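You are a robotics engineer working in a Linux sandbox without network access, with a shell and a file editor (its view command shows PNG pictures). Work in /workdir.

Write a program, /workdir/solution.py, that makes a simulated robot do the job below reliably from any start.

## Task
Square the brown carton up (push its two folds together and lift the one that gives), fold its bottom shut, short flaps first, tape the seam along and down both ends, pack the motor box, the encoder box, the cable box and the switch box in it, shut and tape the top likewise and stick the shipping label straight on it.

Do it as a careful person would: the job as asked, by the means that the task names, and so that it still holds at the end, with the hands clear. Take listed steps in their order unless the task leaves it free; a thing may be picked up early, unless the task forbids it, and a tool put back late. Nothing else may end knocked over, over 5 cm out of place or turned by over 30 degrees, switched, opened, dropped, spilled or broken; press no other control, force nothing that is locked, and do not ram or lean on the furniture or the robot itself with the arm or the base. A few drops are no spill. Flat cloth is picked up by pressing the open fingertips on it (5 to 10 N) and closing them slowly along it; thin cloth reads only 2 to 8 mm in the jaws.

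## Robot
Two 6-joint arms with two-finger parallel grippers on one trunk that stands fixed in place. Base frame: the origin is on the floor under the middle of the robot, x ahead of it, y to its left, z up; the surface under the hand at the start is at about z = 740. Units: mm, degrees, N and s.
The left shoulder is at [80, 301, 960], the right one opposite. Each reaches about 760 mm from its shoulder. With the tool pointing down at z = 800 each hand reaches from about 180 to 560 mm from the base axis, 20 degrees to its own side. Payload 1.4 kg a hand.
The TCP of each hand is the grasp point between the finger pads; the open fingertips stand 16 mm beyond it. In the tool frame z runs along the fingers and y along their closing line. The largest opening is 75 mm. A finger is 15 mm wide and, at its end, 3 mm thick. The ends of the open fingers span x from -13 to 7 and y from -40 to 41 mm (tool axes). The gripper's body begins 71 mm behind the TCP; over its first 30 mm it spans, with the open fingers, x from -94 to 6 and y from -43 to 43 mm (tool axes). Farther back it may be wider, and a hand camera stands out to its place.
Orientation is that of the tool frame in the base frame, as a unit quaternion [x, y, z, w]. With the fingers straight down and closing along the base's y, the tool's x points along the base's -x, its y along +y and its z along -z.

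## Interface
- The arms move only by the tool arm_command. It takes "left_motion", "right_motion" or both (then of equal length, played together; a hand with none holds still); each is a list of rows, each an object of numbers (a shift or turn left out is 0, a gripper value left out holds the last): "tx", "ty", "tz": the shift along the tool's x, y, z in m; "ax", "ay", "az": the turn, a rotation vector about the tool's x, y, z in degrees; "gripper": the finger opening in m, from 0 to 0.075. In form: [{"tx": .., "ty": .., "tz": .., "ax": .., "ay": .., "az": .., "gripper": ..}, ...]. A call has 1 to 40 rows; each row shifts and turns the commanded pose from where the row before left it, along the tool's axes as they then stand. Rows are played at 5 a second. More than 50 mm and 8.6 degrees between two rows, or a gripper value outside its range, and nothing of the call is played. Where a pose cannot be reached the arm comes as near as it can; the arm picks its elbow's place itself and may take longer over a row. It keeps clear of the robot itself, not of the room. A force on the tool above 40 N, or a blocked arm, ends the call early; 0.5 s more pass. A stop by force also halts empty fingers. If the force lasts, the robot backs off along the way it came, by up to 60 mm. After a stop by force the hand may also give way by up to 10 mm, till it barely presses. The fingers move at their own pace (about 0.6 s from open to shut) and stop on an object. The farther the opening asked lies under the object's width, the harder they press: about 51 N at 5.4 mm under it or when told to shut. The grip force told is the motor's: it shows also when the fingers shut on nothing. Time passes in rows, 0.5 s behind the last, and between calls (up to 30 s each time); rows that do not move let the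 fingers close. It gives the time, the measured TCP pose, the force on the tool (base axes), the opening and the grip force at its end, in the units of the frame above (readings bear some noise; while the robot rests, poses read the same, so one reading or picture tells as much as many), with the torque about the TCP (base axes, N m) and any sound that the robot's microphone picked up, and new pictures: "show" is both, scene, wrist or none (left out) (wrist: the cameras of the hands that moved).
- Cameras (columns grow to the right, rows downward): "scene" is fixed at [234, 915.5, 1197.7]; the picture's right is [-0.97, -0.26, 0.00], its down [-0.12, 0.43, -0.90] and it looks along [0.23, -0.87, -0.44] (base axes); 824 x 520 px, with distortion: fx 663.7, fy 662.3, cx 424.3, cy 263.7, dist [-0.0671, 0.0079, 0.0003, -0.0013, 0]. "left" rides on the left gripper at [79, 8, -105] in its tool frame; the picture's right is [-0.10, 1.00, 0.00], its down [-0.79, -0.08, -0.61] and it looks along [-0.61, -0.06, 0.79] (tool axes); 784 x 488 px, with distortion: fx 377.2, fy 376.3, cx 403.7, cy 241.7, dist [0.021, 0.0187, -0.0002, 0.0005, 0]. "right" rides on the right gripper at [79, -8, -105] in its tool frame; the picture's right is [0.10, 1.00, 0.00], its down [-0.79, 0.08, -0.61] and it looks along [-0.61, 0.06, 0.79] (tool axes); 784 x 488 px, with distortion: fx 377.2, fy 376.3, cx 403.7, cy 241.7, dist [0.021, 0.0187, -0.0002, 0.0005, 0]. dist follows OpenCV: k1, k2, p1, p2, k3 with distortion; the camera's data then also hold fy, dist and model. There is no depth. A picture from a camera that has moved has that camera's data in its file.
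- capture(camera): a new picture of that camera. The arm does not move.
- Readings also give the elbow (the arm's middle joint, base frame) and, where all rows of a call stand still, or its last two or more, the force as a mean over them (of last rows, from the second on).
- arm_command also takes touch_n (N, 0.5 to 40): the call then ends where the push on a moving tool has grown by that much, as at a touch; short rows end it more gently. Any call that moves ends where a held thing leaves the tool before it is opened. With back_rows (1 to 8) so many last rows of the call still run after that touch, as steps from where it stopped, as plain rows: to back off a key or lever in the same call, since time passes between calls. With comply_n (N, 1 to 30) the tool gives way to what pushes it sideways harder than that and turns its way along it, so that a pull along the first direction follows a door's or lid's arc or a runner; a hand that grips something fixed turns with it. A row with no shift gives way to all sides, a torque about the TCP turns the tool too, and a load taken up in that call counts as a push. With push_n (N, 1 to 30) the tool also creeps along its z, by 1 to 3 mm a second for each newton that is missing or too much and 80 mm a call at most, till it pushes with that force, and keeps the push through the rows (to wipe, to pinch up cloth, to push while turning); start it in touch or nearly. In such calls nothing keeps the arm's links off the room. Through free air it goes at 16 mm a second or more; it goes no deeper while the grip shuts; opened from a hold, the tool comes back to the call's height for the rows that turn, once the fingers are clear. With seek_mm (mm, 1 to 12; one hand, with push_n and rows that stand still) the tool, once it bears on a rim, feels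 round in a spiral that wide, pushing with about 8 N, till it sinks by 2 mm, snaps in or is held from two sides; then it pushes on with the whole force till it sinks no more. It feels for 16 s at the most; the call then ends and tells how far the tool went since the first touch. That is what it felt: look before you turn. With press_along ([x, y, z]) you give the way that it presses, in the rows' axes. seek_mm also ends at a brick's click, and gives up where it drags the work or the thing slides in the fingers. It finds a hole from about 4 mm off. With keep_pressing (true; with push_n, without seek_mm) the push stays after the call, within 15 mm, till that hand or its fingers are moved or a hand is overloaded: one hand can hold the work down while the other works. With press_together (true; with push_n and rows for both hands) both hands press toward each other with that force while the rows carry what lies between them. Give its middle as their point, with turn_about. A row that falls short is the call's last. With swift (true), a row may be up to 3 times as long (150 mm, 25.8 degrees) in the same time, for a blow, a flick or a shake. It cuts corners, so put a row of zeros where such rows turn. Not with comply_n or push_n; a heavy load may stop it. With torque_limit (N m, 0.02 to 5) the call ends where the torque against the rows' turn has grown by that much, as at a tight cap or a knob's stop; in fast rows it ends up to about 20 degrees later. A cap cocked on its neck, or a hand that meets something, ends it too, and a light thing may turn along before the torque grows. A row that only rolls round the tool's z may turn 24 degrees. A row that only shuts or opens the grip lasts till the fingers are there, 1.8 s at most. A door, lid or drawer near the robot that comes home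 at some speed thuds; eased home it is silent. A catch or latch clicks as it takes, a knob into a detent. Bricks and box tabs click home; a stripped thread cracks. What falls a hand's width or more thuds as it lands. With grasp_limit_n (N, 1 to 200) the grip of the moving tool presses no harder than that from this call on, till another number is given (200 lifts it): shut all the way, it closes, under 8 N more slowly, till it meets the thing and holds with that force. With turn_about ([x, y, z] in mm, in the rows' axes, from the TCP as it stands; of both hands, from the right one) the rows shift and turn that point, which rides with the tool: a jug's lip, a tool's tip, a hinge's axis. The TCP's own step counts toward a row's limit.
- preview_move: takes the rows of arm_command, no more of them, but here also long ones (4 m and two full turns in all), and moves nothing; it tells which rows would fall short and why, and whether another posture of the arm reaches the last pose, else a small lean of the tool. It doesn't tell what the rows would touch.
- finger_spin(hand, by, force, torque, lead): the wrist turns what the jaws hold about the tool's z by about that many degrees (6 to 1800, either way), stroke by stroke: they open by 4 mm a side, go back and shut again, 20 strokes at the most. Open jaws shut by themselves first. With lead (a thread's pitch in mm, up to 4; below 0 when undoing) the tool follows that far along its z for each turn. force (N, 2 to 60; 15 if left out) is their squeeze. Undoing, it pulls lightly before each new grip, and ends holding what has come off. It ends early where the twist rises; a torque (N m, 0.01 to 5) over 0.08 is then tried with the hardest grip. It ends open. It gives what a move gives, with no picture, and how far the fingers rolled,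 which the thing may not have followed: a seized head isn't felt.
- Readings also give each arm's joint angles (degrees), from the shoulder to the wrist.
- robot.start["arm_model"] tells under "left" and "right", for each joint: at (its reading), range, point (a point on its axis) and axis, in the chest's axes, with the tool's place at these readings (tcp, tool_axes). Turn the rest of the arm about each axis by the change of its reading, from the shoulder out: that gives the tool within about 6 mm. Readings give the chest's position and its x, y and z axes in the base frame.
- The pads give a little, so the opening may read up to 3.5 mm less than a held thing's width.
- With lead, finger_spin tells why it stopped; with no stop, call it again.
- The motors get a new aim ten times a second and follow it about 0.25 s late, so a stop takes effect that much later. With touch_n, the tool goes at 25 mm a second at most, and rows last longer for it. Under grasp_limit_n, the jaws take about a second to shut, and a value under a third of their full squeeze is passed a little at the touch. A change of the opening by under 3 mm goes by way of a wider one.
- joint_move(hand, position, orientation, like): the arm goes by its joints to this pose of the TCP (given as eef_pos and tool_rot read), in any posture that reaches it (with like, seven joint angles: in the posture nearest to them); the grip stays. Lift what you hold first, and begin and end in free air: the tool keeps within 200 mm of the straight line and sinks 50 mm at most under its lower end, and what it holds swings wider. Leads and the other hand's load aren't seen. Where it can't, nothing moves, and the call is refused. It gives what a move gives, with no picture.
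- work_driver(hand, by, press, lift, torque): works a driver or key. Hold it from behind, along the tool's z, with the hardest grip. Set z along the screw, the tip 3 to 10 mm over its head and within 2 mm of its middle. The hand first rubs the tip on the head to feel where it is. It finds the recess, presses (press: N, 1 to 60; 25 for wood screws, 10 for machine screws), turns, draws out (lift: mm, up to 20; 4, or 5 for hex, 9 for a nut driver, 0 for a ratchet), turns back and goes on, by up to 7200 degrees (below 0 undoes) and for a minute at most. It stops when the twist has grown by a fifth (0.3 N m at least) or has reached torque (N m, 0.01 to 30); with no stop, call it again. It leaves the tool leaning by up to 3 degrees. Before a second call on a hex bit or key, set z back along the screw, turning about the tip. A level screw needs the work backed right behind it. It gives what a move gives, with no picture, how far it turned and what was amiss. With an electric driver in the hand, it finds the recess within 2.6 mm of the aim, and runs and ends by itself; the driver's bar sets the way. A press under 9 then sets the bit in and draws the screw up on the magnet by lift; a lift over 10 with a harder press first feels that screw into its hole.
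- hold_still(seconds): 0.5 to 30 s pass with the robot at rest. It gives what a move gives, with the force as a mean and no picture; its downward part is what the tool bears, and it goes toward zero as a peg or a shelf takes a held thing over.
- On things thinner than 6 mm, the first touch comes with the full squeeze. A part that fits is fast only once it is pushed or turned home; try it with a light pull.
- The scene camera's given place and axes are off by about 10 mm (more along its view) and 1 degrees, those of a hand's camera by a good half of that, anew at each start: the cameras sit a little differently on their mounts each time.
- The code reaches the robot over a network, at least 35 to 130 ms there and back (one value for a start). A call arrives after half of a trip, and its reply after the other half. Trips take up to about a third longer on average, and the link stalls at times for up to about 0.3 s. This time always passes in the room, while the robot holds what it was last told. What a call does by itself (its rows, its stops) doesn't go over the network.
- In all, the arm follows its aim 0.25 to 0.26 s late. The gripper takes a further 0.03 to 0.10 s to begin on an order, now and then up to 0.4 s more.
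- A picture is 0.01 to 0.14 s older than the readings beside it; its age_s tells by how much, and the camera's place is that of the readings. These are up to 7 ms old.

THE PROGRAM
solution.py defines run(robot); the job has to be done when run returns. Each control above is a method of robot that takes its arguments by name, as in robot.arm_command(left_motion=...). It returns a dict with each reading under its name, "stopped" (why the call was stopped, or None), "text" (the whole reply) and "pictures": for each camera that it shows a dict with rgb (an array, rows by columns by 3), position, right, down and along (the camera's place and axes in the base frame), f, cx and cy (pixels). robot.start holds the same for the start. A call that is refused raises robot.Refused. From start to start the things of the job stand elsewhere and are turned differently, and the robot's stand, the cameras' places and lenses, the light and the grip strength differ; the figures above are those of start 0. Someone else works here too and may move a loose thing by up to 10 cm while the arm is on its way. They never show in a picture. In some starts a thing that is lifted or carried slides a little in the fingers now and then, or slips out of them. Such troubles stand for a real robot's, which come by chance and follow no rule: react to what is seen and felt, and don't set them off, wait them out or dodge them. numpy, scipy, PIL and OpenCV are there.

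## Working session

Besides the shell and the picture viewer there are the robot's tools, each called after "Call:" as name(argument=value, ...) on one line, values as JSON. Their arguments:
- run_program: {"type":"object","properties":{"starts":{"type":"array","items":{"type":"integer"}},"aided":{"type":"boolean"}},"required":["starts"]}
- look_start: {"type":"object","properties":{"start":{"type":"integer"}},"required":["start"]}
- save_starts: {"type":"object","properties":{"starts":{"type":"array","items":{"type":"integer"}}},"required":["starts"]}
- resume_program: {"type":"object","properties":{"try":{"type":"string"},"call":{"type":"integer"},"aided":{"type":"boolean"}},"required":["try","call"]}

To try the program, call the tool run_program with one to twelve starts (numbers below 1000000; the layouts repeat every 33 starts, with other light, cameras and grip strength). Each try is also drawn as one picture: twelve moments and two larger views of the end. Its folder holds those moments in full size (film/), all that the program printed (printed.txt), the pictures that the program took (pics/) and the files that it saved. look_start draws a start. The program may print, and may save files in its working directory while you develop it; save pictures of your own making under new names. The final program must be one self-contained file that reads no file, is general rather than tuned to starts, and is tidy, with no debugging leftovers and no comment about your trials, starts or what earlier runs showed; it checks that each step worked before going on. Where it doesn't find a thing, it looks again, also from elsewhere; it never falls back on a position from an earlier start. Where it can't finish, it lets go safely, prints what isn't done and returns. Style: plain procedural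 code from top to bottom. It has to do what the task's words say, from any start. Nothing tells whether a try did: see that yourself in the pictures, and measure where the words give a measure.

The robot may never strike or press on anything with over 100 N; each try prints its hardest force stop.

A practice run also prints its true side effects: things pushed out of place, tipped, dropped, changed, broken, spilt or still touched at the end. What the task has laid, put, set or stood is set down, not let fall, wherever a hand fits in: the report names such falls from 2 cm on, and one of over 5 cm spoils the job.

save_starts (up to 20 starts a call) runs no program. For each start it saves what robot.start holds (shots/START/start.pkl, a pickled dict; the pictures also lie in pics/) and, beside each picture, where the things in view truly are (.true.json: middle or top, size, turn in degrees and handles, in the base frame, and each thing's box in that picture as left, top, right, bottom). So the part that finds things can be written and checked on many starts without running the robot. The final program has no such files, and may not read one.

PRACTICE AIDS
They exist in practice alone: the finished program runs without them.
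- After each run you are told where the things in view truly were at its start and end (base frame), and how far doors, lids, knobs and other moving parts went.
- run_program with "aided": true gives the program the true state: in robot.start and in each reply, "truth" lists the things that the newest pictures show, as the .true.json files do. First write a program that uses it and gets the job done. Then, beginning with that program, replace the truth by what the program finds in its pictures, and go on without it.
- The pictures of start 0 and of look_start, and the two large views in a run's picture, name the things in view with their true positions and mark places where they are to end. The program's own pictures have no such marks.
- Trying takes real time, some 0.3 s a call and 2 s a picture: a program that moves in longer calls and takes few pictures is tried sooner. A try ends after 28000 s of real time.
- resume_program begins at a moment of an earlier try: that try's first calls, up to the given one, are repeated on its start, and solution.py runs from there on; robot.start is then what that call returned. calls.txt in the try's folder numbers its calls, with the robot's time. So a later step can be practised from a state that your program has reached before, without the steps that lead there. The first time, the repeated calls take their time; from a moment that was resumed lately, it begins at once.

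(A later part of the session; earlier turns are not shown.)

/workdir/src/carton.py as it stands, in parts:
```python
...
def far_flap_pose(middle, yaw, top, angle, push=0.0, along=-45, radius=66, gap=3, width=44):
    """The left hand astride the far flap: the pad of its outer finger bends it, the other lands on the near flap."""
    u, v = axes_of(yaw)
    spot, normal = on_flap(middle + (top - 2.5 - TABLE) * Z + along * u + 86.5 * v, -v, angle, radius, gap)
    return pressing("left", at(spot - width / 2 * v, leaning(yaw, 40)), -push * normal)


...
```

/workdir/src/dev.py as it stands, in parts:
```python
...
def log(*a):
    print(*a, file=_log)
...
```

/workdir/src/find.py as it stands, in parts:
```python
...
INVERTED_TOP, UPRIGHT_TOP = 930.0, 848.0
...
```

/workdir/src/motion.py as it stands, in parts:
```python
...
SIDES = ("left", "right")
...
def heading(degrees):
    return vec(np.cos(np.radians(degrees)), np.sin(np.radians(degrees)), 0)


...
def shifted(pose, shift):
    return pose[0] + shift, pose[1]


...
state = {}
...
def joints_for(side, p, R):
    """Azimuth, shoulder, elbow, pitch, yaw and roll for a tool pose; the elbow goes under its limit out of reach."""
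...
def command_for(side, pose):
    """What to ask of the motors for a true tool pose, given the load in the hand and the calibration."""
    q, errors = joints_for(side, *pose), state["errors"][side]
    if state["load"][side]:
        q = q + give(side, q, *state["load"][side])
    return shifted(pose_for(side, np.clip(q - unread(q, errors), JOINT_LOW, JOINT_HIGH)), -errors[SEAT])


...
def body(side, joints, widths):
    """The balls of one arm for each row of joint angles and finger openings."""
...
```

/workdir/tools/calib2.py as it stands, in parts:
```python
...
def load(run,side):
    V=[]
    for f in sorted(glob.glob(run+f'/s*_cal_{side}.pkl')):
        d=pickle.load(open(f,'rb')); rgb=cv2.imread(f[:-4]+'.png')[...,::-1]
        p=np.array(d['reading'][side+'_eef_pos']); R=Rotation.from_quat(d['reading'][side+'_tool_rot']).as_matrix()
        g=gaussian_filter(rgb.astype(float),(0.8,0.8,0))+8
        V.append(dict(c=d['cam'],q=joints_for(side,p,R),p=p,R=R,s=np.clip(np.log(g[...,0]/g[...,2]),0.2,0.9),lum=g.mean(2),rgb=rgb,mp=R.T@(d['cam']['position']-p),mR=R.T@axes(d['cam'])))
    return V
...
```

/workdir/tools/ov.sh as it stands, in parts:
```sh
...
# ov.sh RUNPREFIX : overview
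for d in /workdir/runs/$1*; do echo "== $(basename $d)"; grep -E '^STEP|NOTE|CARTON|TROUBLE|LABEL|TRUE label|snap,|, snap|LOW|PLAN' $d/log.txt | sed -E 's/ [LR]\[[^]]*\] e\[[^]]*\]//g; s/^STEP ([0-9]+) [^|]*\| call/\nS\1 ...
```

```bash
cd /workdir && cat > tools/tapestat.py <<'E'
import re,sys,glob,numpy as np
for run in sys.argv[1:]:
  for d in sorted(glob.glob(f'runs/{run}_start*')):
    L=open(d+'/log.txt').read().split('\n'); step=0
    for i,l in enumerate(L):
        if l.startswith('STEP'): step=int(l.split()[1])
        if 'NOTE gun width' in l: gw=l.split()[-1]
        if l.strip().startswith('ROLL [-170'):
            rows=[]; j=i-1
            while j<len(L) and len(rows)<16 and 'TROUBLE' not in L[j] and not L[j].startswith('STEP'):
                if ' roll R' in L[j] and 'ROLL' in L[j+1]:
                    s,z,v=map(int,re.findall(r's (-?\d+) z (-?\d+) v (-?\d+)',L[j+1])[0])
                    e=np.array(re.findall(r' e\[([^\]]*)\]',L[j])[0].split(),float); F=np.array(re.findall(r' F\[([^\]]*)\]',L[j])[0].split(),float)
                    h=L[j].split('heard:')[1] if 'heard' in L[j] else ''
                    rows.append((s,z,v,e,F,h.count('rip')*'r'+h.count('snap')*'S' or '-'))
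                    if 'ROLL [230' in L[j+1]: break
                j+=1
            if len(rows)<4: continue
            u=np.array([.82,-.57,0])
            print(d[5:],step,'free s%d z%d v%d'%rows[0][:3],'| wall s%d z%d v%d'%rows[1][:3],'F',[round(r[4]@u,1) for r in rows[:4]],'| top z',[r[1] for r in rows[5:9]],' '.join(r[5] for r in rows), 'left', [r[:2] for r in rows[10:12]])
E
python3 tools/tapestat.py 102 104 | sed 's/np.float64//g'
```

```text
102_start35 5 free s-167 z-63 v-1 | wall s-128 z-61 v-5 F [(2.0), (4.0), (7.8), (6.8)] | top z [5, 6, 8, 8] - - r r - r rr rrr r - r r S left [(125, -11), (125, -53)]
102_start35 14 free s-167 z-56 v-1 | wall s-122 z-67 v-2 F [(-0.8), (6.8), (10.8), (8.0)] | top z [3, 6, 6, 7] - r rS r - r rr rrr r - r r S left [(129, -11), (130, -53)]
102_start50 5 free s-167 z-64 v-4 | wall s-127 z-64 v-6 F [(-1.0), (10.4), (7.6), (9.0)] | top z [6, 7, 9, 10] - - r r - r rr rrr r - r r S left [(127, -13), (127, -55)]
102_start50 14 free s-167 z-60 v-3 | wall s-123 z-67 v-5 F [(1.1), (9.5), (8.4), (8.3)] | top z [4, 6, 7, 7] - r rS r - r rr rrr r - r rrS S left [(132, -14), (132, -58)]
102_start52 5 free s-168 z-64 v-2 | wall s-130 z-61 v-6 F [(1.8), (5.3), (8.2), (3.4)] | top z [5, 5, 6, 7] - - r r - r rr rr r - r r S left [(125, -16), (126, -53)]
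102_start52 14 free s-171 z-60 v-2 | wall s-124 z-65 v-5 F [(3.3), (6.5), (8.8), (7.4)] | top z [5, 5, 5, 7] - r rS r - r rr rrr r - r rrS S left [(131, -14), (132, -57)]
102_start58 5 free s-167 z-62 v1 | wall s-127 z-61 v-3 F [(2.8), (9.9), (7.8), (6.9)] | top z [2, 2, 4, 3] - - r r r r rr rr r - r r S left [(119, -2), (125, -47)]
102_start58 14 free s-165 z-57 v2 | wall s-124 z-67 v0 F [(0.4), (10.4), (8.4), (3.0)] | top z [1, 2, 2, 2] - r - - rS r rS rr r - r rS rS left [(121, 2), (69, 2)]
102_start58 14 free s-168 z-60 v-3 | wall s-124 z-69 v-4 F [(0.9), (9.5), (8.6), (2.8)] | top z [0, 1, 1, 1] - r rS r r - rr rrr r - r r S left [(128, -14), (129, -57)]
102_start62 5 free s-168 z-61 v-1 | wall s-126 z-61 v-5 F [(1.2), (5.2), (7.8), (5.8)] | top z [11, 12, 12, 12] - - r r - r rr rrr r - r r S left [(130, -12), (130, -54)]
102_start62 14 free s-168 z-54 v0 | wall s-123 z-66 v-1 F [(0.0), (10.9), (8.4), (8.5)] | top z [10, 11, 9, 10] - r rrS r - r rr rrr r - r rrS S left [(135, -12), (136, -54)]
104_start38 5 free s-167 z-64 v-4 | wall s-129 z-61 v-8 F [(2.5), (9.0), (9.0), (7.0)] | top z [9, 11, 11, 11] - - r r - r rr rrr r - r r S left [(129, -12), (129, -56)]
104_start38 14 free s-169 z-59 v-1 | wall s-125 z-67 v-6 F [(0.8), (9.1), (5.8), (6.8)] | top z [7, 9, 9, 9] - r rrS r - r rr rrr r - r rrS S left [(133, -12), (133, -56)]
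104_start40 5 free s-166 z-61 v-2 | wall s-130 z-63 v-6 F [(5.3), (7.0), (5.8), (7.1)] | top z [5, 7, 9, 9] - - - - - r - - - - - - - left [(125, -12), (126, -53)]
104_start40 5 free s-167 z-66 v-2 | wall s-129 z-60 v-5 F [(2.3), (9.7), (10.0), (8.1)] | top z [5, 7, 9, 9] - - r r - - rrr rrr r - r r S left [(125, -13), (125, -56)]
104_start41 5 free s-166 z-66 v-1 | wall s-128 z-62 v-7 F [(4.2), (11.5), (7.0), (8.0)] | top z [12, 12, 12, 11] - - - - - - - - - - - - - left [(129, -13), (129, -56)]
104_start41 5 free s-168 z-64 v-1 | wall s-129 z-64 v-4 F [(4.0), (10.3), (10.4), (6.1)] | top z [9, 10, 10, 10] - - - - - - rr rrr r - r r S left [(126, -14), (126, -56)]
104_start41 5 free s-168 z-65 v-3 | wall s-129 z-63 v-5 F [(2.4), (7.9), (6.8), (7.4)] | top z [12, 12, 12, 11] - - - - - - r rrr r - r r S left [(126, -13), (126, -56)]
104_start42 5 free s-167 z-67 v0 | wall s-127 z-59 v-2 F [(-0.5), (10.1), (6.1), (7.2)] | top z [5, 5, 5, 4] - - r r r - rr rrr r - r r S left [(124, -13), (125, -53)]
104_start42 14 free s-168 z-57 v1 | wall s-125 z-67 v-1 F [(1.6), (10.4), (9.9), (7.5)] | top z [1, 2, 1, 2] - r rS r r - rr rrr r - r - rS left [(105, 5), (68, 0)]
104_start42 14 free s-170 z-60 v-3 | wall s-122 z-65 v-6 F [(0.2), (10.0), (10.1), (6.8)] | top z [4, 4, 4, 3] - r rS r - r rr rrr r - r r rSS left [(129, -13), (130, -57)]
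104_start44 5 free s-168 z-61 v-3 | wall s-127 z-63 v-5 F [(3.3), (9.2), (7.6), (5.1)] | top z [6, 7, 8, 7] - - r r - r rr rr r - r r S left [(127, -14), (128, -54)]
104_start44 14 free s-167 z-55 v0 | wall s-122 z-66 v-4 F [(-1.3), (8.3), (7.8), (8.0)] | top z [4, 5] - r rS r - - rr left []
104_start44 14 free s-170 z-61 v-4 | wall s-122 z-67 v-7 F [(1.1), (11.0), (12.3), (8.3)] | top z [4, 5, 5, 5] - r rS r - r rr rrr r - r rrS S left [(131, -13), (131, -58)]
104_start46 5 free s-167 z-61 v-2 | wall s-130 z-63 v-5 F [(2.7), (9.7), (7.6), (11.5)] | top z [13, 13, 13, 12] - - r r - r rr rr r - r r S left [(126, -10), (127, -54)]
104_start47 5 free s-167 z-65 v-1 | wall s-133 z-64 v-6 F [(3.1), (9.8), (9.3), (6.7)] | top z [9, 9, 9, 9] - - - - - - - - - - - - - left [(125, -14), (126, -60)]
104_start48 5 free s-165 z-63 v-2 | wall s-130 z-62 v-5 F [(1.2), (11.4), (11.1), (7.6)] | top z [7, 8, 9, 8] - - r r - r rr rr r - r r S left [(127, -12), (128, -55)]
104_start48 14 free s-168 z-60 v-2 | wall s-126 z-67 v-5 F [(0.1), (12.2), (7.0), (10.9)] | top z [5, 5, 6, 6] - r rS r - r rr rrr r - r rrS S left [(131, -12), (131, -56)]
104_start51 5 free s-165 z-62 v-1 | wall s-129 z-61 v-3 F [(3.7), (11.0), (10.6), (8.0)] | top z [7, 8] - - r r - r rr left []
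104_start51 5 free s-169 z-66 v-1 | wall s-132 z-61 v-4 F [(0.3), (5.4), (6.7), (7.6)] | top z [6, 6, 9, 8] - - - - - - rr rrr r left []
104_start51 5 free s-167 z-68 v-2 | wall s-131 z-60 v-5 F [(2.4), (6.3), (7.1), (8.7)] | top z [6, 8, 9, 9] - - - - - - rr rrr r left []
104_start51 5 free s-169 z-66 v-3 | wall s-130 z-62 v-5 F [(-1.0), (8.0), (8.0), (9.8)] | top z [4, 5] - - - - - - - left []
104_start53 5 free s-165 z-60 v0 | wall s-129 z-63 v-4 F [(0.6), (9.4), (8.6), (7.4)] | top z [7, 7, 8, 8] - - r r - r rr rr r - r r S left [(125, -12), (125, -53)]
104_start53 14 free s-166 z-58 v0 | wall s-125 z-65 v-3 F [(-1.5), (9.1), (9.2), (7.6)] | top z [6, 7, 7, 8] - r rS r - r rr rrr r - - rrS S left [(129, -10), (130, -52)]
104_start54 5 free s-163 z-65 v-1 | wall s-130 z-62 v-3 F [(2.7), (5.7), (8.6), (6.8)] | top z [6, 6] - - r - - rS - left []
104_start54 5 free s-167 z-67 v-4 | wall s-128 z-64 v-10 F [(1.3), (9.6), (8.5), (8.0)] | top z [6, 5] - - - - - - - left []
104_start54 5 free s-167 z-66 v-3 | wall s-131 z-60 v-4 F [(2.8), (6.9), (8.6), (7.3)] | top z [-18, -21] - - r r - - - left []
104_start54 5 free s-167 z-67 v-1 | wall s-132 z-60 v-4 F [(2.1), (7.4), (9.4), (6.2)] | top z [5, 6] - - r - - - S left []
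104_start55 5 free s-168 z-66 v-2 | wall s-129 z-60 v-6 F [(3.1), (9.3), (5.8), (7.2)] | top z [10, 11, 11, 12] - - r r - r rr rr r - r r S left [(126, -11), (127, -52)]
104_start55 14 free s-166 z-57 v-4 | wall s-126 z-65 v-5 F [(3.1), (9.4), (10.9), (8.5)] | top z [8, 10, 10, 10] - r rS r - r rr rrr r - r rrS S left [(131, -11), (132, -52)]
```

```bash
cd /workdir && sed -n 90,134p src/dev.py | cut -c1-220; cat tools/dry.py | head -60; cat > /tmp/t1.py <<'E'
import pickle,sys,os
os.chdir('/workdir')
src=''.join(open(f'src/{n}.py').read() for n in 'motion vision find carton tape boxes label job'.split())
exec(src)
np.set_printoptions(precision=1,suppress=True,linewidth=200)
def states(run):
    o={}
    with open(f'runs/{run}/states.pkl','rb') as f:
        while True:
            try: r=pickle.load(f); o[r[0]]=r
            except EOFError: break
    return o
E
cat > /tmp/t2.py <<'E'
exec(open('/tmp/t1.py').read())
names=[f'fin{i}' for i in range(18)]+[f'body{i}' for i in range(9)]+['h120','h150','h180','cam','c2','c3']+['up.5','up.75','elbow']+[f'fore{b}' for b in range(0,246,35)]+['link','w0','w25','w50','w72']
for run,n in (('104_start54',155),('104_start51',160),('104_start44',326),('104_start38',0),('104_start48',0),('104_start53',0),('104_start55',0),('104_start42',0)):
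    S=states(run); L=open(f'runs/{run}/log.txt').read().split('\n')
    ns=[n] if n else [int(L[i+1].split()[0][1:]) for i,l in enumerate(L) if 'ROLL [-10  12' in l]
    for n in ns:
        st=S[n][4]; state.update(st); err=state['errors']; car={'left':[], 'right':[]}
        state['carried']=car; state['errors']={s:np.zeros(16) for s in SIDES}
        m,yaw=state['carton']; top=UPRIGHT_TOP if 'top' in state['stage'] else INVERTED_TOP
        qR=joints_for('right',*st['sent']['right'])
        state['errors']=err; off=far_flap_pose(m,yaw,top,90,gap=2); cs=[command_for('left',p) for p in (off,shifted(off,20*Z-20*heading(yaw)))]; state['errors']={s:np.zeros(16) for s in SIDES}
        out=''
        for c in cs:
            a,ra=body('left',joints_for('left',*c)[None],np.array([44.])); b,rb=body('right',qR[None],np.array([22.]))
            D=np.linalg.norm(a[0][:,None]-b[0][None],axis=2)-ra[:,None]-rb; i,j=np.unravel_index(D.argmin(),D.shape)
            out+=f' | {D.min():.0f} {names[i]} {names[j]} {a[0][i]} {b[0][j]}'
        print(run,n,m[:2],round(yaw),out)
E
python3 /tmp/t2.py
```

```text
    log('   BOX', name, middle[:2], round(yaw), 'true', t and (t['centre'], t['yaw'], t['tilt']))
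_play = play
def play(paths, grips=None, grip_at=0.0, **options):
    for side, path in paths.items():
        m = [margin(side, *pose) for pose in path]
        if min(m) < 0.5:
            k = int(np.argmin(m)); log('   LOW MARGIN', side, round(min(m), 1), path[k][0], joints_for(side, *path[k]))
    return _play(paths, grips, grip_at, **options)
_fp = free_path
def free_path(ends, widths, moving):
    t = time.process_time(); j = _fp(ends, widths, moving); g = gaps_along(j, widths, moving); t = time.process_time() - t
    N = ['arms'] + [s[0] + ':' + str(n) for s in moving for n in {**FIXTURES, **state['room']}]; w = lambda r: f'{r.min():.0f} {N[r.argmin()]}'
    if t > 1.5 or g.min() < 8: log(f'   PLAN {sys._getframe(2).f_code.co_name} {t:.1f}s gap {w(g.min(0))} ends {w(g[0])}, {w(g[-1])}')
    return j
_begin = begin
def begin(robot):
    r = robot.start
    if r['time'] < 0.5: return _begin(Spy(robot))
    state.update(robot=Spy(robot), reading=r)
    for f in sorted(glob.glob('/workdir/runs/*/states.pkl'), reverse=True):
        C = []
        with open(f, 'rb') as fh:
            while True:
                try: n, t, lp, rp, keep, lost, step, boundary = pickle.load(fh)
                except Exception: break
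                e = np.abs(np.r_[lp, rp] - np.r_[r['left_eef_pos'], r['right_eef_pos']]).max()
                if abs(t - r["time"]) < 25 and e < 4.0: C.append((abs(t - r['time']) + 5 * e - boundary, t, keep, lost, n, step))
        if C:
            _, t, keep, lost, n, step = min(C, key=lambda c: c[0])
            state.update(dict(heard='', tried=[], jumbled=False, jammed=False, gun_touched=True, planned_for=keep.get('carton')), **keep); state['robot'].n = state['robot'].last = n; FIRST[0] = step; state['seen'] = Fals
            for side in lost: resync(side)
            log('resumed', f, n, 'step', step); return
    raise RuntimeError('NO STATE FOUND')
_k = [-1]
_let_go = let_go
def let_go():
    log('   TROUBLE', repr(sys.exc_info()[1]), [f'{f.name}:{f.lineno}' for f in traceback.extract_tb(sys.exc_info()[2])][1:7]); dev('trouble'); _let_go()
_persist = persist
def persist(step, *a):
    _k[0] += 1; k = STEP[0] = _k[0]
    if k < FIRST[0] or k > STOP_AFTER or k in SKIP: return True
    r = state['reading']; s = state['robot']
    log(f'STEP {k} {JOB[k][0]} | call {s.last} t={r["time"]} rt={time.time()-s.t0:.0f} cpu={time.process_time():.0f}')
    with open('states.pkl', 'ab') as fh: pickle.dump((s.last, r['time'], r['left_eef_pos'], r['right_eef_pos'], _keep(), [], k, True), fh)
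    return _persist(step, *a)
"""dry run of the whole job with a fake robot and perfect perception: dry.py layout... """
import sys,pickle,numpy as np,os,json,glob,time
os.chdir('/tmp')
src=''.join(l for f in 'motion vision find carton tape boxes label job'.split() for l in open(f'/workdir/src/{f}.py') if not __import__('re').match(r'\s*dev(_[a-z]+)?\(',l))
G=globals(); exec(src,G); np.set_printoptions(precision=0,suppress=True)
class Fake:
    Refused=KeyError
    def __init__(s):
        s.start=pickle.load(open('/workdir/shots/4/start.pkl','rb')); s.r=dict(s.start); s.t=0
        s.P={d:(np.array(s.r[d+'_eef_pos']),Rotation.from_quat(s.r[d+'_tool_rot']).as_matrix()) for d in SIDES}
    def out(s):
        for d in SIDES:
            p,R=s.P[d]; q=joints_for(d,p,R); sg=SIGN[d]
            s.r.update({d+'_eef_pos':list(p),d+'_tool_rot':list(Rotation.from_matrix(R).as_quat()),d+'_joint angles':[-sg*q[0],q[1],0,q[2],q[3],90+sg*q[4],-sg*q[5]]})
        s.r.update(time=round(s.t,1),stopped=None,text='',heard='rip'); return dict(s.r)
    def arm_command(s,**k):
        n=0
        for d in SIDES:
            for r in k.get(d+'_motion',[]):
                p,R=s.P[d]; t=np.array([r['tx'],r['ty'],r['tz']])*1000; a=np.array([r['ax'],r['ay'],r['az']])
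                if np.linalg.norm(t)>50 or np.linalg.norm(a)>8.6: print('ROW TOO LONG',d,t,a,p)
                s.P[d]=(p+R@t,R@from_rotvec(a))
                if 'gripper' in r: s.r[d+'_gripper_width']=r['gripper']*1000
            n=max(n,len(k.get(d+'_motion',[])))
        s.t+=n*0.2+0.6; return s.out()
    def joint_move(s,**k): return s.out()
    def hold_still(s,seconds): s.t+=seconds; return s.out()
_require=require
def require(c,t):
    if any(k in t for k in('reach','path','room')): _require(c,t)
def survey():
    S=pickle.load(open(f'/workdir/surveys/{L}.pkl','rb'))
    state.update({k:S[k] for k in('size','room','table','table_edge','gun','gun_at_first','label','carton','stage')},packed=[],seen=False)
    if os.environ.get('NOISE'):
        rng=np.random.default_rng(int(os.environ['NOISE'])*100+L); J=lambda m,y:(m+vec(*rng.normal(0,4,2),0),y+rng.normal(0,1.2))
        for n in BOX_SIZE: note_box(n,*J(*state['room'][n][:2]))
        note_gun(*J(*state['gun'])); note_label(*J(*state['label'])); note_carton('flat',*J(*state['carton'])); state['table_edge']+=rng.normal(4,3)
def snapshot(side): state['robot'].t+=0.1; PICS[0]+=1; return None
def find_carton(*stages,sides=SIDES): carton_views(sides); note_carton(stages[0],*state['carton'],seen=True)
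def find(what,side,targets,distance,place_in):
    t=targets[0]; look_from(**{side:view_pose(side,t,distance,bearing(t-SHOULDER[side]),62)})
    m,y=state['gun'] if what=='tape gun' else state['label'] if what=='label' else state['room'][what][:2]; return vec(*m[:2],y)
def locate(views,shape,colour,starts,*a): return np.mean(starts,0)
def coverage(v,shape,*a): return 0 if shape is LABEL_ON_FEEDER else 1
def require_still_there(*a): pass
def grasp_gun(hover,near,at_handle): swing(right=hover,grips={'right':64}); move(right=[near,at_handle]); grip(right=21); state['gun_touched']=True
def flaps_stand(*a): return False
def apart(*a): return 390
class Heard(str):
    def __contains__(s,x): return True
def holds_box(): return state['box'] is not None
_sb,_db,_sg,_play,_fp=set_box_down,drag_box,shift_gun,play,free_path
def set_box_down(n,m,*a): EV.append(f'{n[0]}>{m[:2]}'); _sb(n,m,*a)
def drag_box(n,g,*a): EV.append(f"{n[0]}~{g[:2]}r{a[0]}"); _db(n,g,*a)
def shift_gun(g,y): EV.append(f'G{g[:2]}{y:.0f}'); _sg(g,y)
def caller():
    fr=sys._getframe(2)
    while fr.f_code.co_name in('play','move','swing','grip','rest','look_from'): fr=fr.f_back
    return fr.f_code.co_name
def play(paths,*a,**k):
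104_start54 155 [405.4  -3.7] -33  | -3 w72 fin14 [ 339.8   21.8 1141.5] [ 364.2  -13.9 1153.5] | 12 w72 fin16 [ 322.5   32.5 1161.1] [ 364.2   -5.1 1180.1]
104_start51 160 [403.5  -4.9] -33  | -2 w72 fin8 [ 332.3   24.8 1147.5] [ 368.3   -1.  1147.7] | 14 w72 fin16 [ 315.1   35.2 1167.3] [ 353.9   -6.2 1189.4]
104_start44 326 [432.2 -17.4] -34  | 0 w72 fin14 [ 357.8    4.3 1064.3] [ 390.9  -30.7 1069.6] | 14 w72 body8 [ 340.6   15.3 1083.9] [ 368.8  -36.8 1117.8]
104_start38 171 [404.9  -3.3] -33  | 12 w72 fin10 [ 343.6   29.7 1139.3] [ 388.9   -4.6 1140.4] | 27 w72 body8 [ 326.2   40.2 1158.8] [ 357.   -28.6 1187.7]
104_start38 327 [433.2 -13.8] -35  | 10 w72 fin10 [ 376.6   23.9 1058.2] [ 414.7  -15.9 1058.6] | 28 w72 fin16 [ 359.7   35.1 1077.7] [ 403.9  -24.7 1082.6]
104_start48 149 [407.7  -3.9] -34  | 10 w72 fin10 [ 350.9   40.8 1135.7] [ 386.1   -0.1 1148.3] | 27 w72 fin16 [ 334.    51.7 1155.1] [ 373.9   -8.5 1171.7]
104_start48 326 [435.2 -13.5] -35  | 10 w72 fin10 [ 381.6   34.4 1054.8] [ 411.1  -10.8 1066.5] | 28 w72 fin16 [ 364.9   45.9 1074.2] [ 398.7  -19.  1089.9]
104_start53 160 [402.1  -3.4] -34  | 4 w72 fin10 [ 346.    31.1 1134.9] [ 380.9   -1.4 1146.6] | 21 w72 fin16 [ 328.8   41.7 1154.6] [ 369.6  -10.5 1170.2]
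104_start53 343 [432.9  -9.7] -35  | 4 w72 fin10 [ 380.9   29.1 1053.3] [ 409.4   -8.8 1064.3] | 22 w72 fin16 [ 364.1   40.3 1073.1] [ 397.9  -17.8 1088. ]
104_start55 160 [400.8  -4.2] -32  | 7 w72 body5 [ 324.5   16.5 1143.9] [ 347.2  -38.2 1157.6] | 19 w72 body8 [ 306.9   26.5 1163.7] [ 350.4  -26.2 1189.2]
104_start55 350 [430.5 -11.2] -33  | 8 w72 body5 [ 357.2   12.5 1062.3] [ 374.3  -45.8 1075.7] | 19 w72 body8 [ 339.9   22.9 1082.1] [ 377.8  -34.  1107.4]
104_start42 151 [407.6  -4.1] -31  | 4 w72 fin14 [ 329.3   15.3 1146.8] [ 362.2  -22.3 1162.8] | 20 w72 body5 [ 311.5   24.6 1166.4] [ 339.   -42.7 1177. ]
104_start42 320 [429.8 -12.9] -35  | 4 w72 fin8 [ 358.3   16.8 1065.7] [ 394.3  -17.6 1065.4] | 20 w72 fin16 [ 341.6   27.8 1085.4] [ 379.2  -22.7 1106.9]
104_start42 378 [432.5 -14.8] -35  | 4 w72 fin8 [ 361.1   15.  1065.7] [ 396.9  -19.6 1065.5] | 20 w72 fin16 [ 344.4   26.1 1085.5] [ 381.9  -24.7 1107. ]
```

```bash
cd /workdir && cat > /tmp/t3.py <<'E'
exec(open('/tmp/t1.py').read())
names=[f'fin{i}' for i in range(18)]+[f'body{i}' for i in range(9)]+['h120','h150','h180','cam','c2','c3']+['up.5','up.75','elbow']+[f'fore{b}' for b in range(0,246,35)]+['link','w0','w25','w50','w72']
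import glob
for d in sorted(glob.glob('runs/10[24]_start*')):
    run=d[5:]; L=open(f'runs/{run}/log.txt').read().split('\n')
    ns=[(int(l.split()[0][1:]),'body' in l) for i,l in enumerate(L[:-1]) if ' roll R' in l and (('ROLL' in L[i+1] and '-14.   50. ]' in L[i+1]) or "robot's body" in l)]
    if not ns: continue
    S=states(run)
    for n,bad in ns:
        st=S[n][4]; state.update(st); state['carried']={'left':[], 'right':[]}; state['errors']={s:np.zeros(16) for s in SIDES}
        m,yaw=state['carton']; p,R=st['sent']['right']
        if bad: p=np.array(S[n][3])
        q=joints_for('right',p,R); b,rb=body('right',q[None],np.array([22.])); b=b[0]
        print(run,n,'BAD' if bad else '   ',m[:2],round(yaw),'q',q,'w72',b[-1],'w0',b[-4],'fore0',b[names.index('fore0')],'h150',b[names.index('h150')])
E
python3 /tmp/t3.py | cut -c5-; grep -n "robot's body" runs/*/log.txt | cut -c1-60,130-260 | head -20
```

```text
start35 155     [404.9  -8.1] -34 q [ 93.8   6.7 115.6 -29.1 -48.2 -44.2] w72 [  35.3   67.2 1209.3] w0 [  35.6   63.  1137.4] fore0 [  40.5  -10.7 1141.7] h150 [  47.    74.7 1136.8]
start35 310     [432.1 -16.6] -35 q [ 90.   17.3 124.1 -48.6 -46.1 -44.8] w72 [  59.9   75.8 1126.3] w0 [  59.9   72.3 1054.4] fore0 [  59.9   -1.6 1058. ] h150 [  71.6   83.6 1053.9]
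start50 188     [399.9  -6.8] -34 q [ 93.3   7.1 115.7 -26.8 -47.8 -45.5] w72 [  38.6   71.5 1203.8] w0 [  39.    64.1 1132.2] fore0 [  43.3   -9.4 1139.9] h150 [  50.5   75.6 1131.1]
start50 408     [421.7 -15.9] -36 q [ 90.   17.8 124.  -46.2 -46.2 -46. ] w72 [  60.2   80.1 1120.4] w0 [  60.2   73.1 1048.8] fore0 [  60.2   -0.5 1056. ] h150 [  72.    84.3 1047.7]
start52 174     [406.4  -6.4] -33 q [ 94.8   5.  117.5 -31.  -46.9 -42.3] w72 [  30.3   56.3 1212.1] w0 [  30.4   54.4 1140.1] fore0 [  36.6  -19.3 1142.1] h150 [  41.4   66.5 1139.9]
start52 349     [409.9 -14.6] -34 q [ 94.7  15.3 126.6 -49.9 -48.1 -41.9] w72 [  29.9   63.2 1128.2] w0 [  30.1   60.7 1056.3] fore0 [  36.2  -13.  1058.8] h150 [  41.3   72.5 1055.9]
start58 159     [402.6  -6.4] -32 q [ 93.8   5.  117.8 -28.  -46.9 -44.7] w72 [  36.1   60.3 1206.6] w0 [  36.5   54.4 1134.8] fore0 [  41.4  -19.2 1140.9] h150 [  47.6   66.2 1133.9]
start58 325     [430.5 -11.9] -35 q [ 89.2  17.6 123.8 -47.  -45.3 -45.1] w72 [  65.    78.5 1123.8] w0 [  64.9   73.1 1052. ] fore0 [  64.    -0.7 1057.7] h150 [  76.7   84.3 1051.2]
start58 393     [431.2 -11.9] -35 q [ 89.2  17.4 124.  -47.1 -45.2 -45.2] w72 [  65.3   77.9 1123.8] w0 [  65.2   72.5 1052. ] fore0 [  64.2   -1.3 1057.6] h150 [  76.9   83.8 1051.2]
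start62 166     [399.2  -7.1] -31 q [ 96.2   3.3 119.3 -30.4 -46.2 -45.5] w72 [  22.1   48.4 1211.5] w0 [  22.4   45.7 1139.5] fore0 [  30.4  -27.8 1142.4] h150 [  32.9   58.2 1139.1]
start62 329     [402.8 -13. ] -35 q [ 94.8  17.  123.9 -47.7 -49.2 -44.6] w72 [  28.7   74.7 1128.2] w0 [  29.    70.8 1056.3] fore0 [  35.2   -2.8 1060.4] h150 [  40.4   82.4 1055.8]
start38 177     [404.9  -3.3] -33 q [ 91.3   6.5 117.4 -27.5 -44.1 -43.7] w72 [  51.9   68.1 1198.7] w0 [  52.    60.1 1127.2] fore0 [  53.7  -13.4 1135.4] h150 [  63.1   72.  1125.9]
start38 333     [433.2 -13.8] -35 q [ 86.9  17.3 126.  -47.4 -41.5 -44.3] w72 [  80.5   73.4 1115.8] w0 [  80.1   66.1 1044.2] fore0 [  76.    -7.5 1051.7] h150 [  91.5   77.6 1042.9]
start40 179     [404.6  -9.5] -34 q [ 92.4   5.1 117.7 -27.5 -46.3 -44.7] w72 [  44.9   61.7 1205.9] w0 [  45.2   55.1 1134.2] fore0 [  48.3  -18.5 1140.9] h150 [  56.5   66.8 1133.2]
start40 245     [401. -15.] -35 q [ 92.8   5.9 116.7 -26.8 -48.1 -44.2] w72 [  42.1   66.1 1205.7] w0 [  42.5   59.  1134.1] fore0 [  46.1  -14.6 1141.5] h150 [  54.1   70.4 1133. ]
start41 182     [407.3  -3.6] -33 q [ 93.2   5.6 117.5 -28.9 -45.1 -42.9] w72 [  39.8   62.3 1205.5] w0 [  40.1   57.  1133.7] fore0 [  44.2  -16.7 1139.1] h150 [  51.    69.1 1132.8]
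start41 274     [412.4 -16.1] -37 q [ 91.2   8.5 114.  -27.6 -47.6 -42.2] w72 [  52.1   77.7 1205.4] w0 [  52.2   71.6 1133.7] fore0 [  53.8   -2.1 1140. ] h150 [  64.    82.8 1132.8]
start41 330     [414.8 -12.9] -37 q [ 90.9   9.1 113.3 -27.6 -47.2 -42.4] w72 [  54.2   80.3 1205.7] w0 [  54.3   74.3 1133.9] fore0 [  55.4    0.6 1140.1] h150 [  66.1   85.5 1133. ]
start42 157     [407.6  -4.1] -31 q [ 94.7   2.7 119.6 -31.4 -43.2 -48. ] w72 [  31.8   45.6 1214.1] w0 [  31.9   44.5 1142.1] fore0 [  37.9  -29.3 1143.3] h150 [  42.    57.2 1141.9]
start42 326     [429.8 -12.9] -35 q [ 90.5  15.7 125.5 -50.3 -43.2 -48. ] w72 [  57.1   66.8 1131.4] w0 [  57.1   65.6 1059.4] fore0 [  57.7   -8.4 1060.7] h150 [  68.1   77.6 1059.2]
start42 384     [432.5 -14.8] -35 q [ 90.5  15.7 125.5 -50.2 -43.3 -48. ] w72 [  57.    67.  1131.4] w0 [  57.    65.8 1059.4] fore0 [  57.6   -8.2 1060.7] h150 [  68.1   77.8 1059.2]
start44 144     [407.5 -10. ] -32 q [ 94.    4.  118.8 -29.1 -46.8 -45.4] w72 [  35.    54.3 1208.3] w0 [  35.4   49.8 1136.4] fore0 [  40.5  -23.9 1141.1] h150 [  46.4   61.7 1135.7]
start44 378     [434.9 -17.4] -34 q [ 89.8  15.7 126.5 -49.  -44.7 -45.9] w72 [  61.2   66.8 1125.1] w0 [  61.1   62.8 1053.2] fore0 [  60.9  -11.1 1057.3] h150 [  72.7   74.4 1052.6]
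start46 179     [405.4  -4.7] -34 q [ 91.9   7.1 116.3 -27.1 -45.9 -42.7] w72 [  47.5   71.2 1201. ] w0 [  47.8   63.4 1129.4] fore0 [  50.3  -10.1 1137.4] h150 [  59.1   75.  1128.2]
start47 166     [404.2  -8.5] -33 q [ 93.5   3.7 119.1 -29.7 -44.3 -42.7] w72 [  38.4   52.6 1208.9] w0 [  38.7   48.7 1137. ] fore0 [  43.2  -25.  1141. ] h150 [  49.3   61.1 1136.4]
start48 155     [407.7  -3.9] -34 q [ 92.    7.8 114.8 -27.5 -46.5 -46.3] w72 [  47.    74.3 1205.5] w0 [  47.2   67.9 1133.8] fore0 [  49.8   -5.7 1140.3] h150 [  58.6   79.5 1132.8]
start48 332     [435.2 -13.5] -35 q [ 88.   17.4 124.4 -47.4 -43.6 -47. ] w72 [  73.2   76.5 1122.5] w0 [  73.    71.  1050.7] fore0 [  70.4   -2.7 1056.4] h150 [  84.7   82.4 1049.8]
start51 209 BAD [400.7  -1. ] -35 q [ 95.8   9.4 111.4 -29.3 -51.9 -43.5] w72 [  21.9   77.9 1216.8] w0 [  22.1   76.2 1144.9] fore0 [  29.5    2.6 1146.7] h150 [  33.8   87.5 1144.6]
start51 258 BAD [405.1  -1.7] -35 q [ 95.5   9.8 114.4 -33.  -51.7 -43.6] w72 [  23.7   75.2 1202.3] w0 [  23.9   73.6 1130.3] fore0 [  31.    -0.  1131.9] h150 [  35.7   84.9 1130. ]
start53 166     [402.1  -3.4] -34 q [ 92.8   7.5 115.6 -27.5 -45.8 -44.2] w72 [  42.1   72.8 1202.4] w0 [  42.4   65.7 1130.8] fore0 [  46.    -7.8 1138.1] h150 [  53.6   77.6 1129.6]
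start53 349     [432.9  -9.7] -35 q [ 88.2  18.1 124.2 -47.4 -42.5 -45. ] w72 [  71.8   79.1 1119.2] w0 [  71.6   73.  1047.5] fore0 [  69.3   -0.7 1053.8] h150 [  83.    84.6 1046.5]
start55 166     [400.8  -4.2] -32 q [ 93.1   5.2 118.6 -27.5 -45.3 -45.2] w72 [  40.6   61.7 1200.3] w0 [  41.    53.9 1128.7] fore0 [  44.9  -19.6 1136.7] h150 [  51.9   65.9 1127.5]
start55 356     [430.5 -11.2] -33 q [ 88.6  15.3 128.5 -48.4 -41.4 -46.2] w72 [  69.1   63.  1117. ] w0 [  68.9   56.3 1045.4] fore0 [  67.1  -17.4 1052.3] h150 [  80.    68.2 1044.2]
runs/039_start4/log.txt:2:#122 t=153.9 rt=3  L[274.5 293.7 8each, approached as far as the arm can: row 5 (row 5: the arm would meet the robot's body; short by 3.0 mm and 7.0 degrees)
runs/043_start4/log.txt:2:#141 t=168.7 rt=1  L[276.1 299.3 8each, approached as far as the arm can: row 1 (row 1: the arm would meet the robot's body; short by 15.0 mm and 5.0 degrees)
runs/048_start17/log.txt:12:350 125 10 right hand would fallt by 8.0 mm and 0.0 degrees; no clear posture reaches the last pose from here; it does with the tool turned by [-7.0, 13.0, -2.0] d
runs/048_start17/log.txt:13:350 140 10 right hand would fallould meet the robot's body; short by 10.0 mm and 1.0 degrees; no clear posture reaches the last pose from here; it does with the to
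runs/048_start17/log.txt:14:350 140 20 right hand would fallould meet the robot's body; short by 19.0 mm and 2.0 degrees; no clear posture reaches the last pose from here; it does with the to
runs/048_start17/log.txt:15:350 150 20 right hand would fallould meet the robot's body; short by 28.0 mm and 3.0 degrees; no clear posture reaches the last pose from here; it does with the to
runs/048_start17/log.txt:16:350 150 30 right hand would fallould meet the robot's body; short by 32.0 mm and 4.0 degrees; no clear posture reaches the last pose from here; it does with the to
runs/048_start17/log.txt:17:390 125 10 right hand would fallt by 4.0 mm and 0.0 degrees; no clear posture reaches the last pose from here; it does with the tool turned by [-5.0, 8.0, -12.0] d
runs/048_start17/log.txt:18:390 140 10 right hand would fallt by 8.0 mm and 0.0 degrees; no clear posture reaches the last pose from here; it does with the tool turned by [-7.0, 6.0, -12.0] d
runs/048_start17/log.txt:21:390 150 30 right hand would falld meet the robot's body; short by 11.0 mm and 3.0 degrees; no clear posture reaches the last pose from here; it does with the tool 
runs/082_start0/log.txt:17:#24 t=25.3 rt=56  L[225.2 279.5 9e[ 36.  -30.4  -0.6] F[ 1.2 -2.1  0.7] w75.1 left hand out of reach, approached as far as the arm can: row 15 (row 15: the arm woul
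runs/082_start4/log.txt:17:#24 t=25.8 rt=56  L[225.5 280.  9e[ 35.7 -31.2  -1.5] F[ 0.7 -0.6 -0.1] w75.1 left hand out of reach, approached as far as the arm can: row 15 (row 15: the arm woul
runs/082_start6/log.txt:17:#24 t=25.7 rt=58  L[224.5 279.2 9e[ 36. -32.  -1.] F[ 0.8 -0.9 -2. ] w75.0 left hand out of reach, approached as far as the arm can: row 15 (row 15: the arm would m
runs/082_start8/log.txt:17:#24 t=27.0 rt=59  L[225.4 279.5 9e[ 36.7 -31.3   0.8] F[ 1.2 -0.8 -0.2] w75.0 left hand out of reach, approached as far as the arm can: row 15 (row 15: the arm woul
runs/085_start0/log.txt:24:#22 t=27.8 look_from L[224.7 280.7] e[ 35.4 -31.1  -0.6] F[ 1.4 -1.4  1. ] w75.1 left hand out of reach, approached as far as the arm can: row 15 (row 15: the arm w
runs/085_start0/log.txt:54:#49 t=61.6 look_from L[224.5 279.9] e[ 35.3 -30.7  -1.4] F[ 0.2 -1.6  0.9] w75.1 left hand out of reach, approached as far as the arm can: row 15 (row 15: the arm w
runs/085_start0/log.txt:84:#76 t=95.0 look_from L[226.2 280.9] e[ 36.6 -31.4  -0.5] F[ 1.1 -1.2 -0.4] w75.1 left hand out of reach, approached as far as the arm can: row 15 (row 15: the arm w
runs/085_start4/log.txt:24:#22 t=27.9 look_from L[224.9 281.4] e[ 35.3 -31.4  -0.9] F[ 0.8 -1.2 -0.2] w75.1 left hand out of reach, approached as far as the arm can: row 15 (row 15: the arm w
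runs/085_start4/log.txt:54:#49 t=61.6 look_from L[225.6 278.8] e[ 37.2 -30.6  -1.5] F[1.1 0.1 0. ] w75.1 left hand out of reach, approached as far as the arm can: row 15 (row 15: the arm woul
runs/085_start4/log.txt:84:#76 t=95.3 look_from L[225.6 280.28.3] e[ 36.9 -30.4  -0. ] F[ 2.7 -1.1  0.4] w75.1 left hand out of reach, approached as far as the arm can: row 15 (row 15: the ar
```

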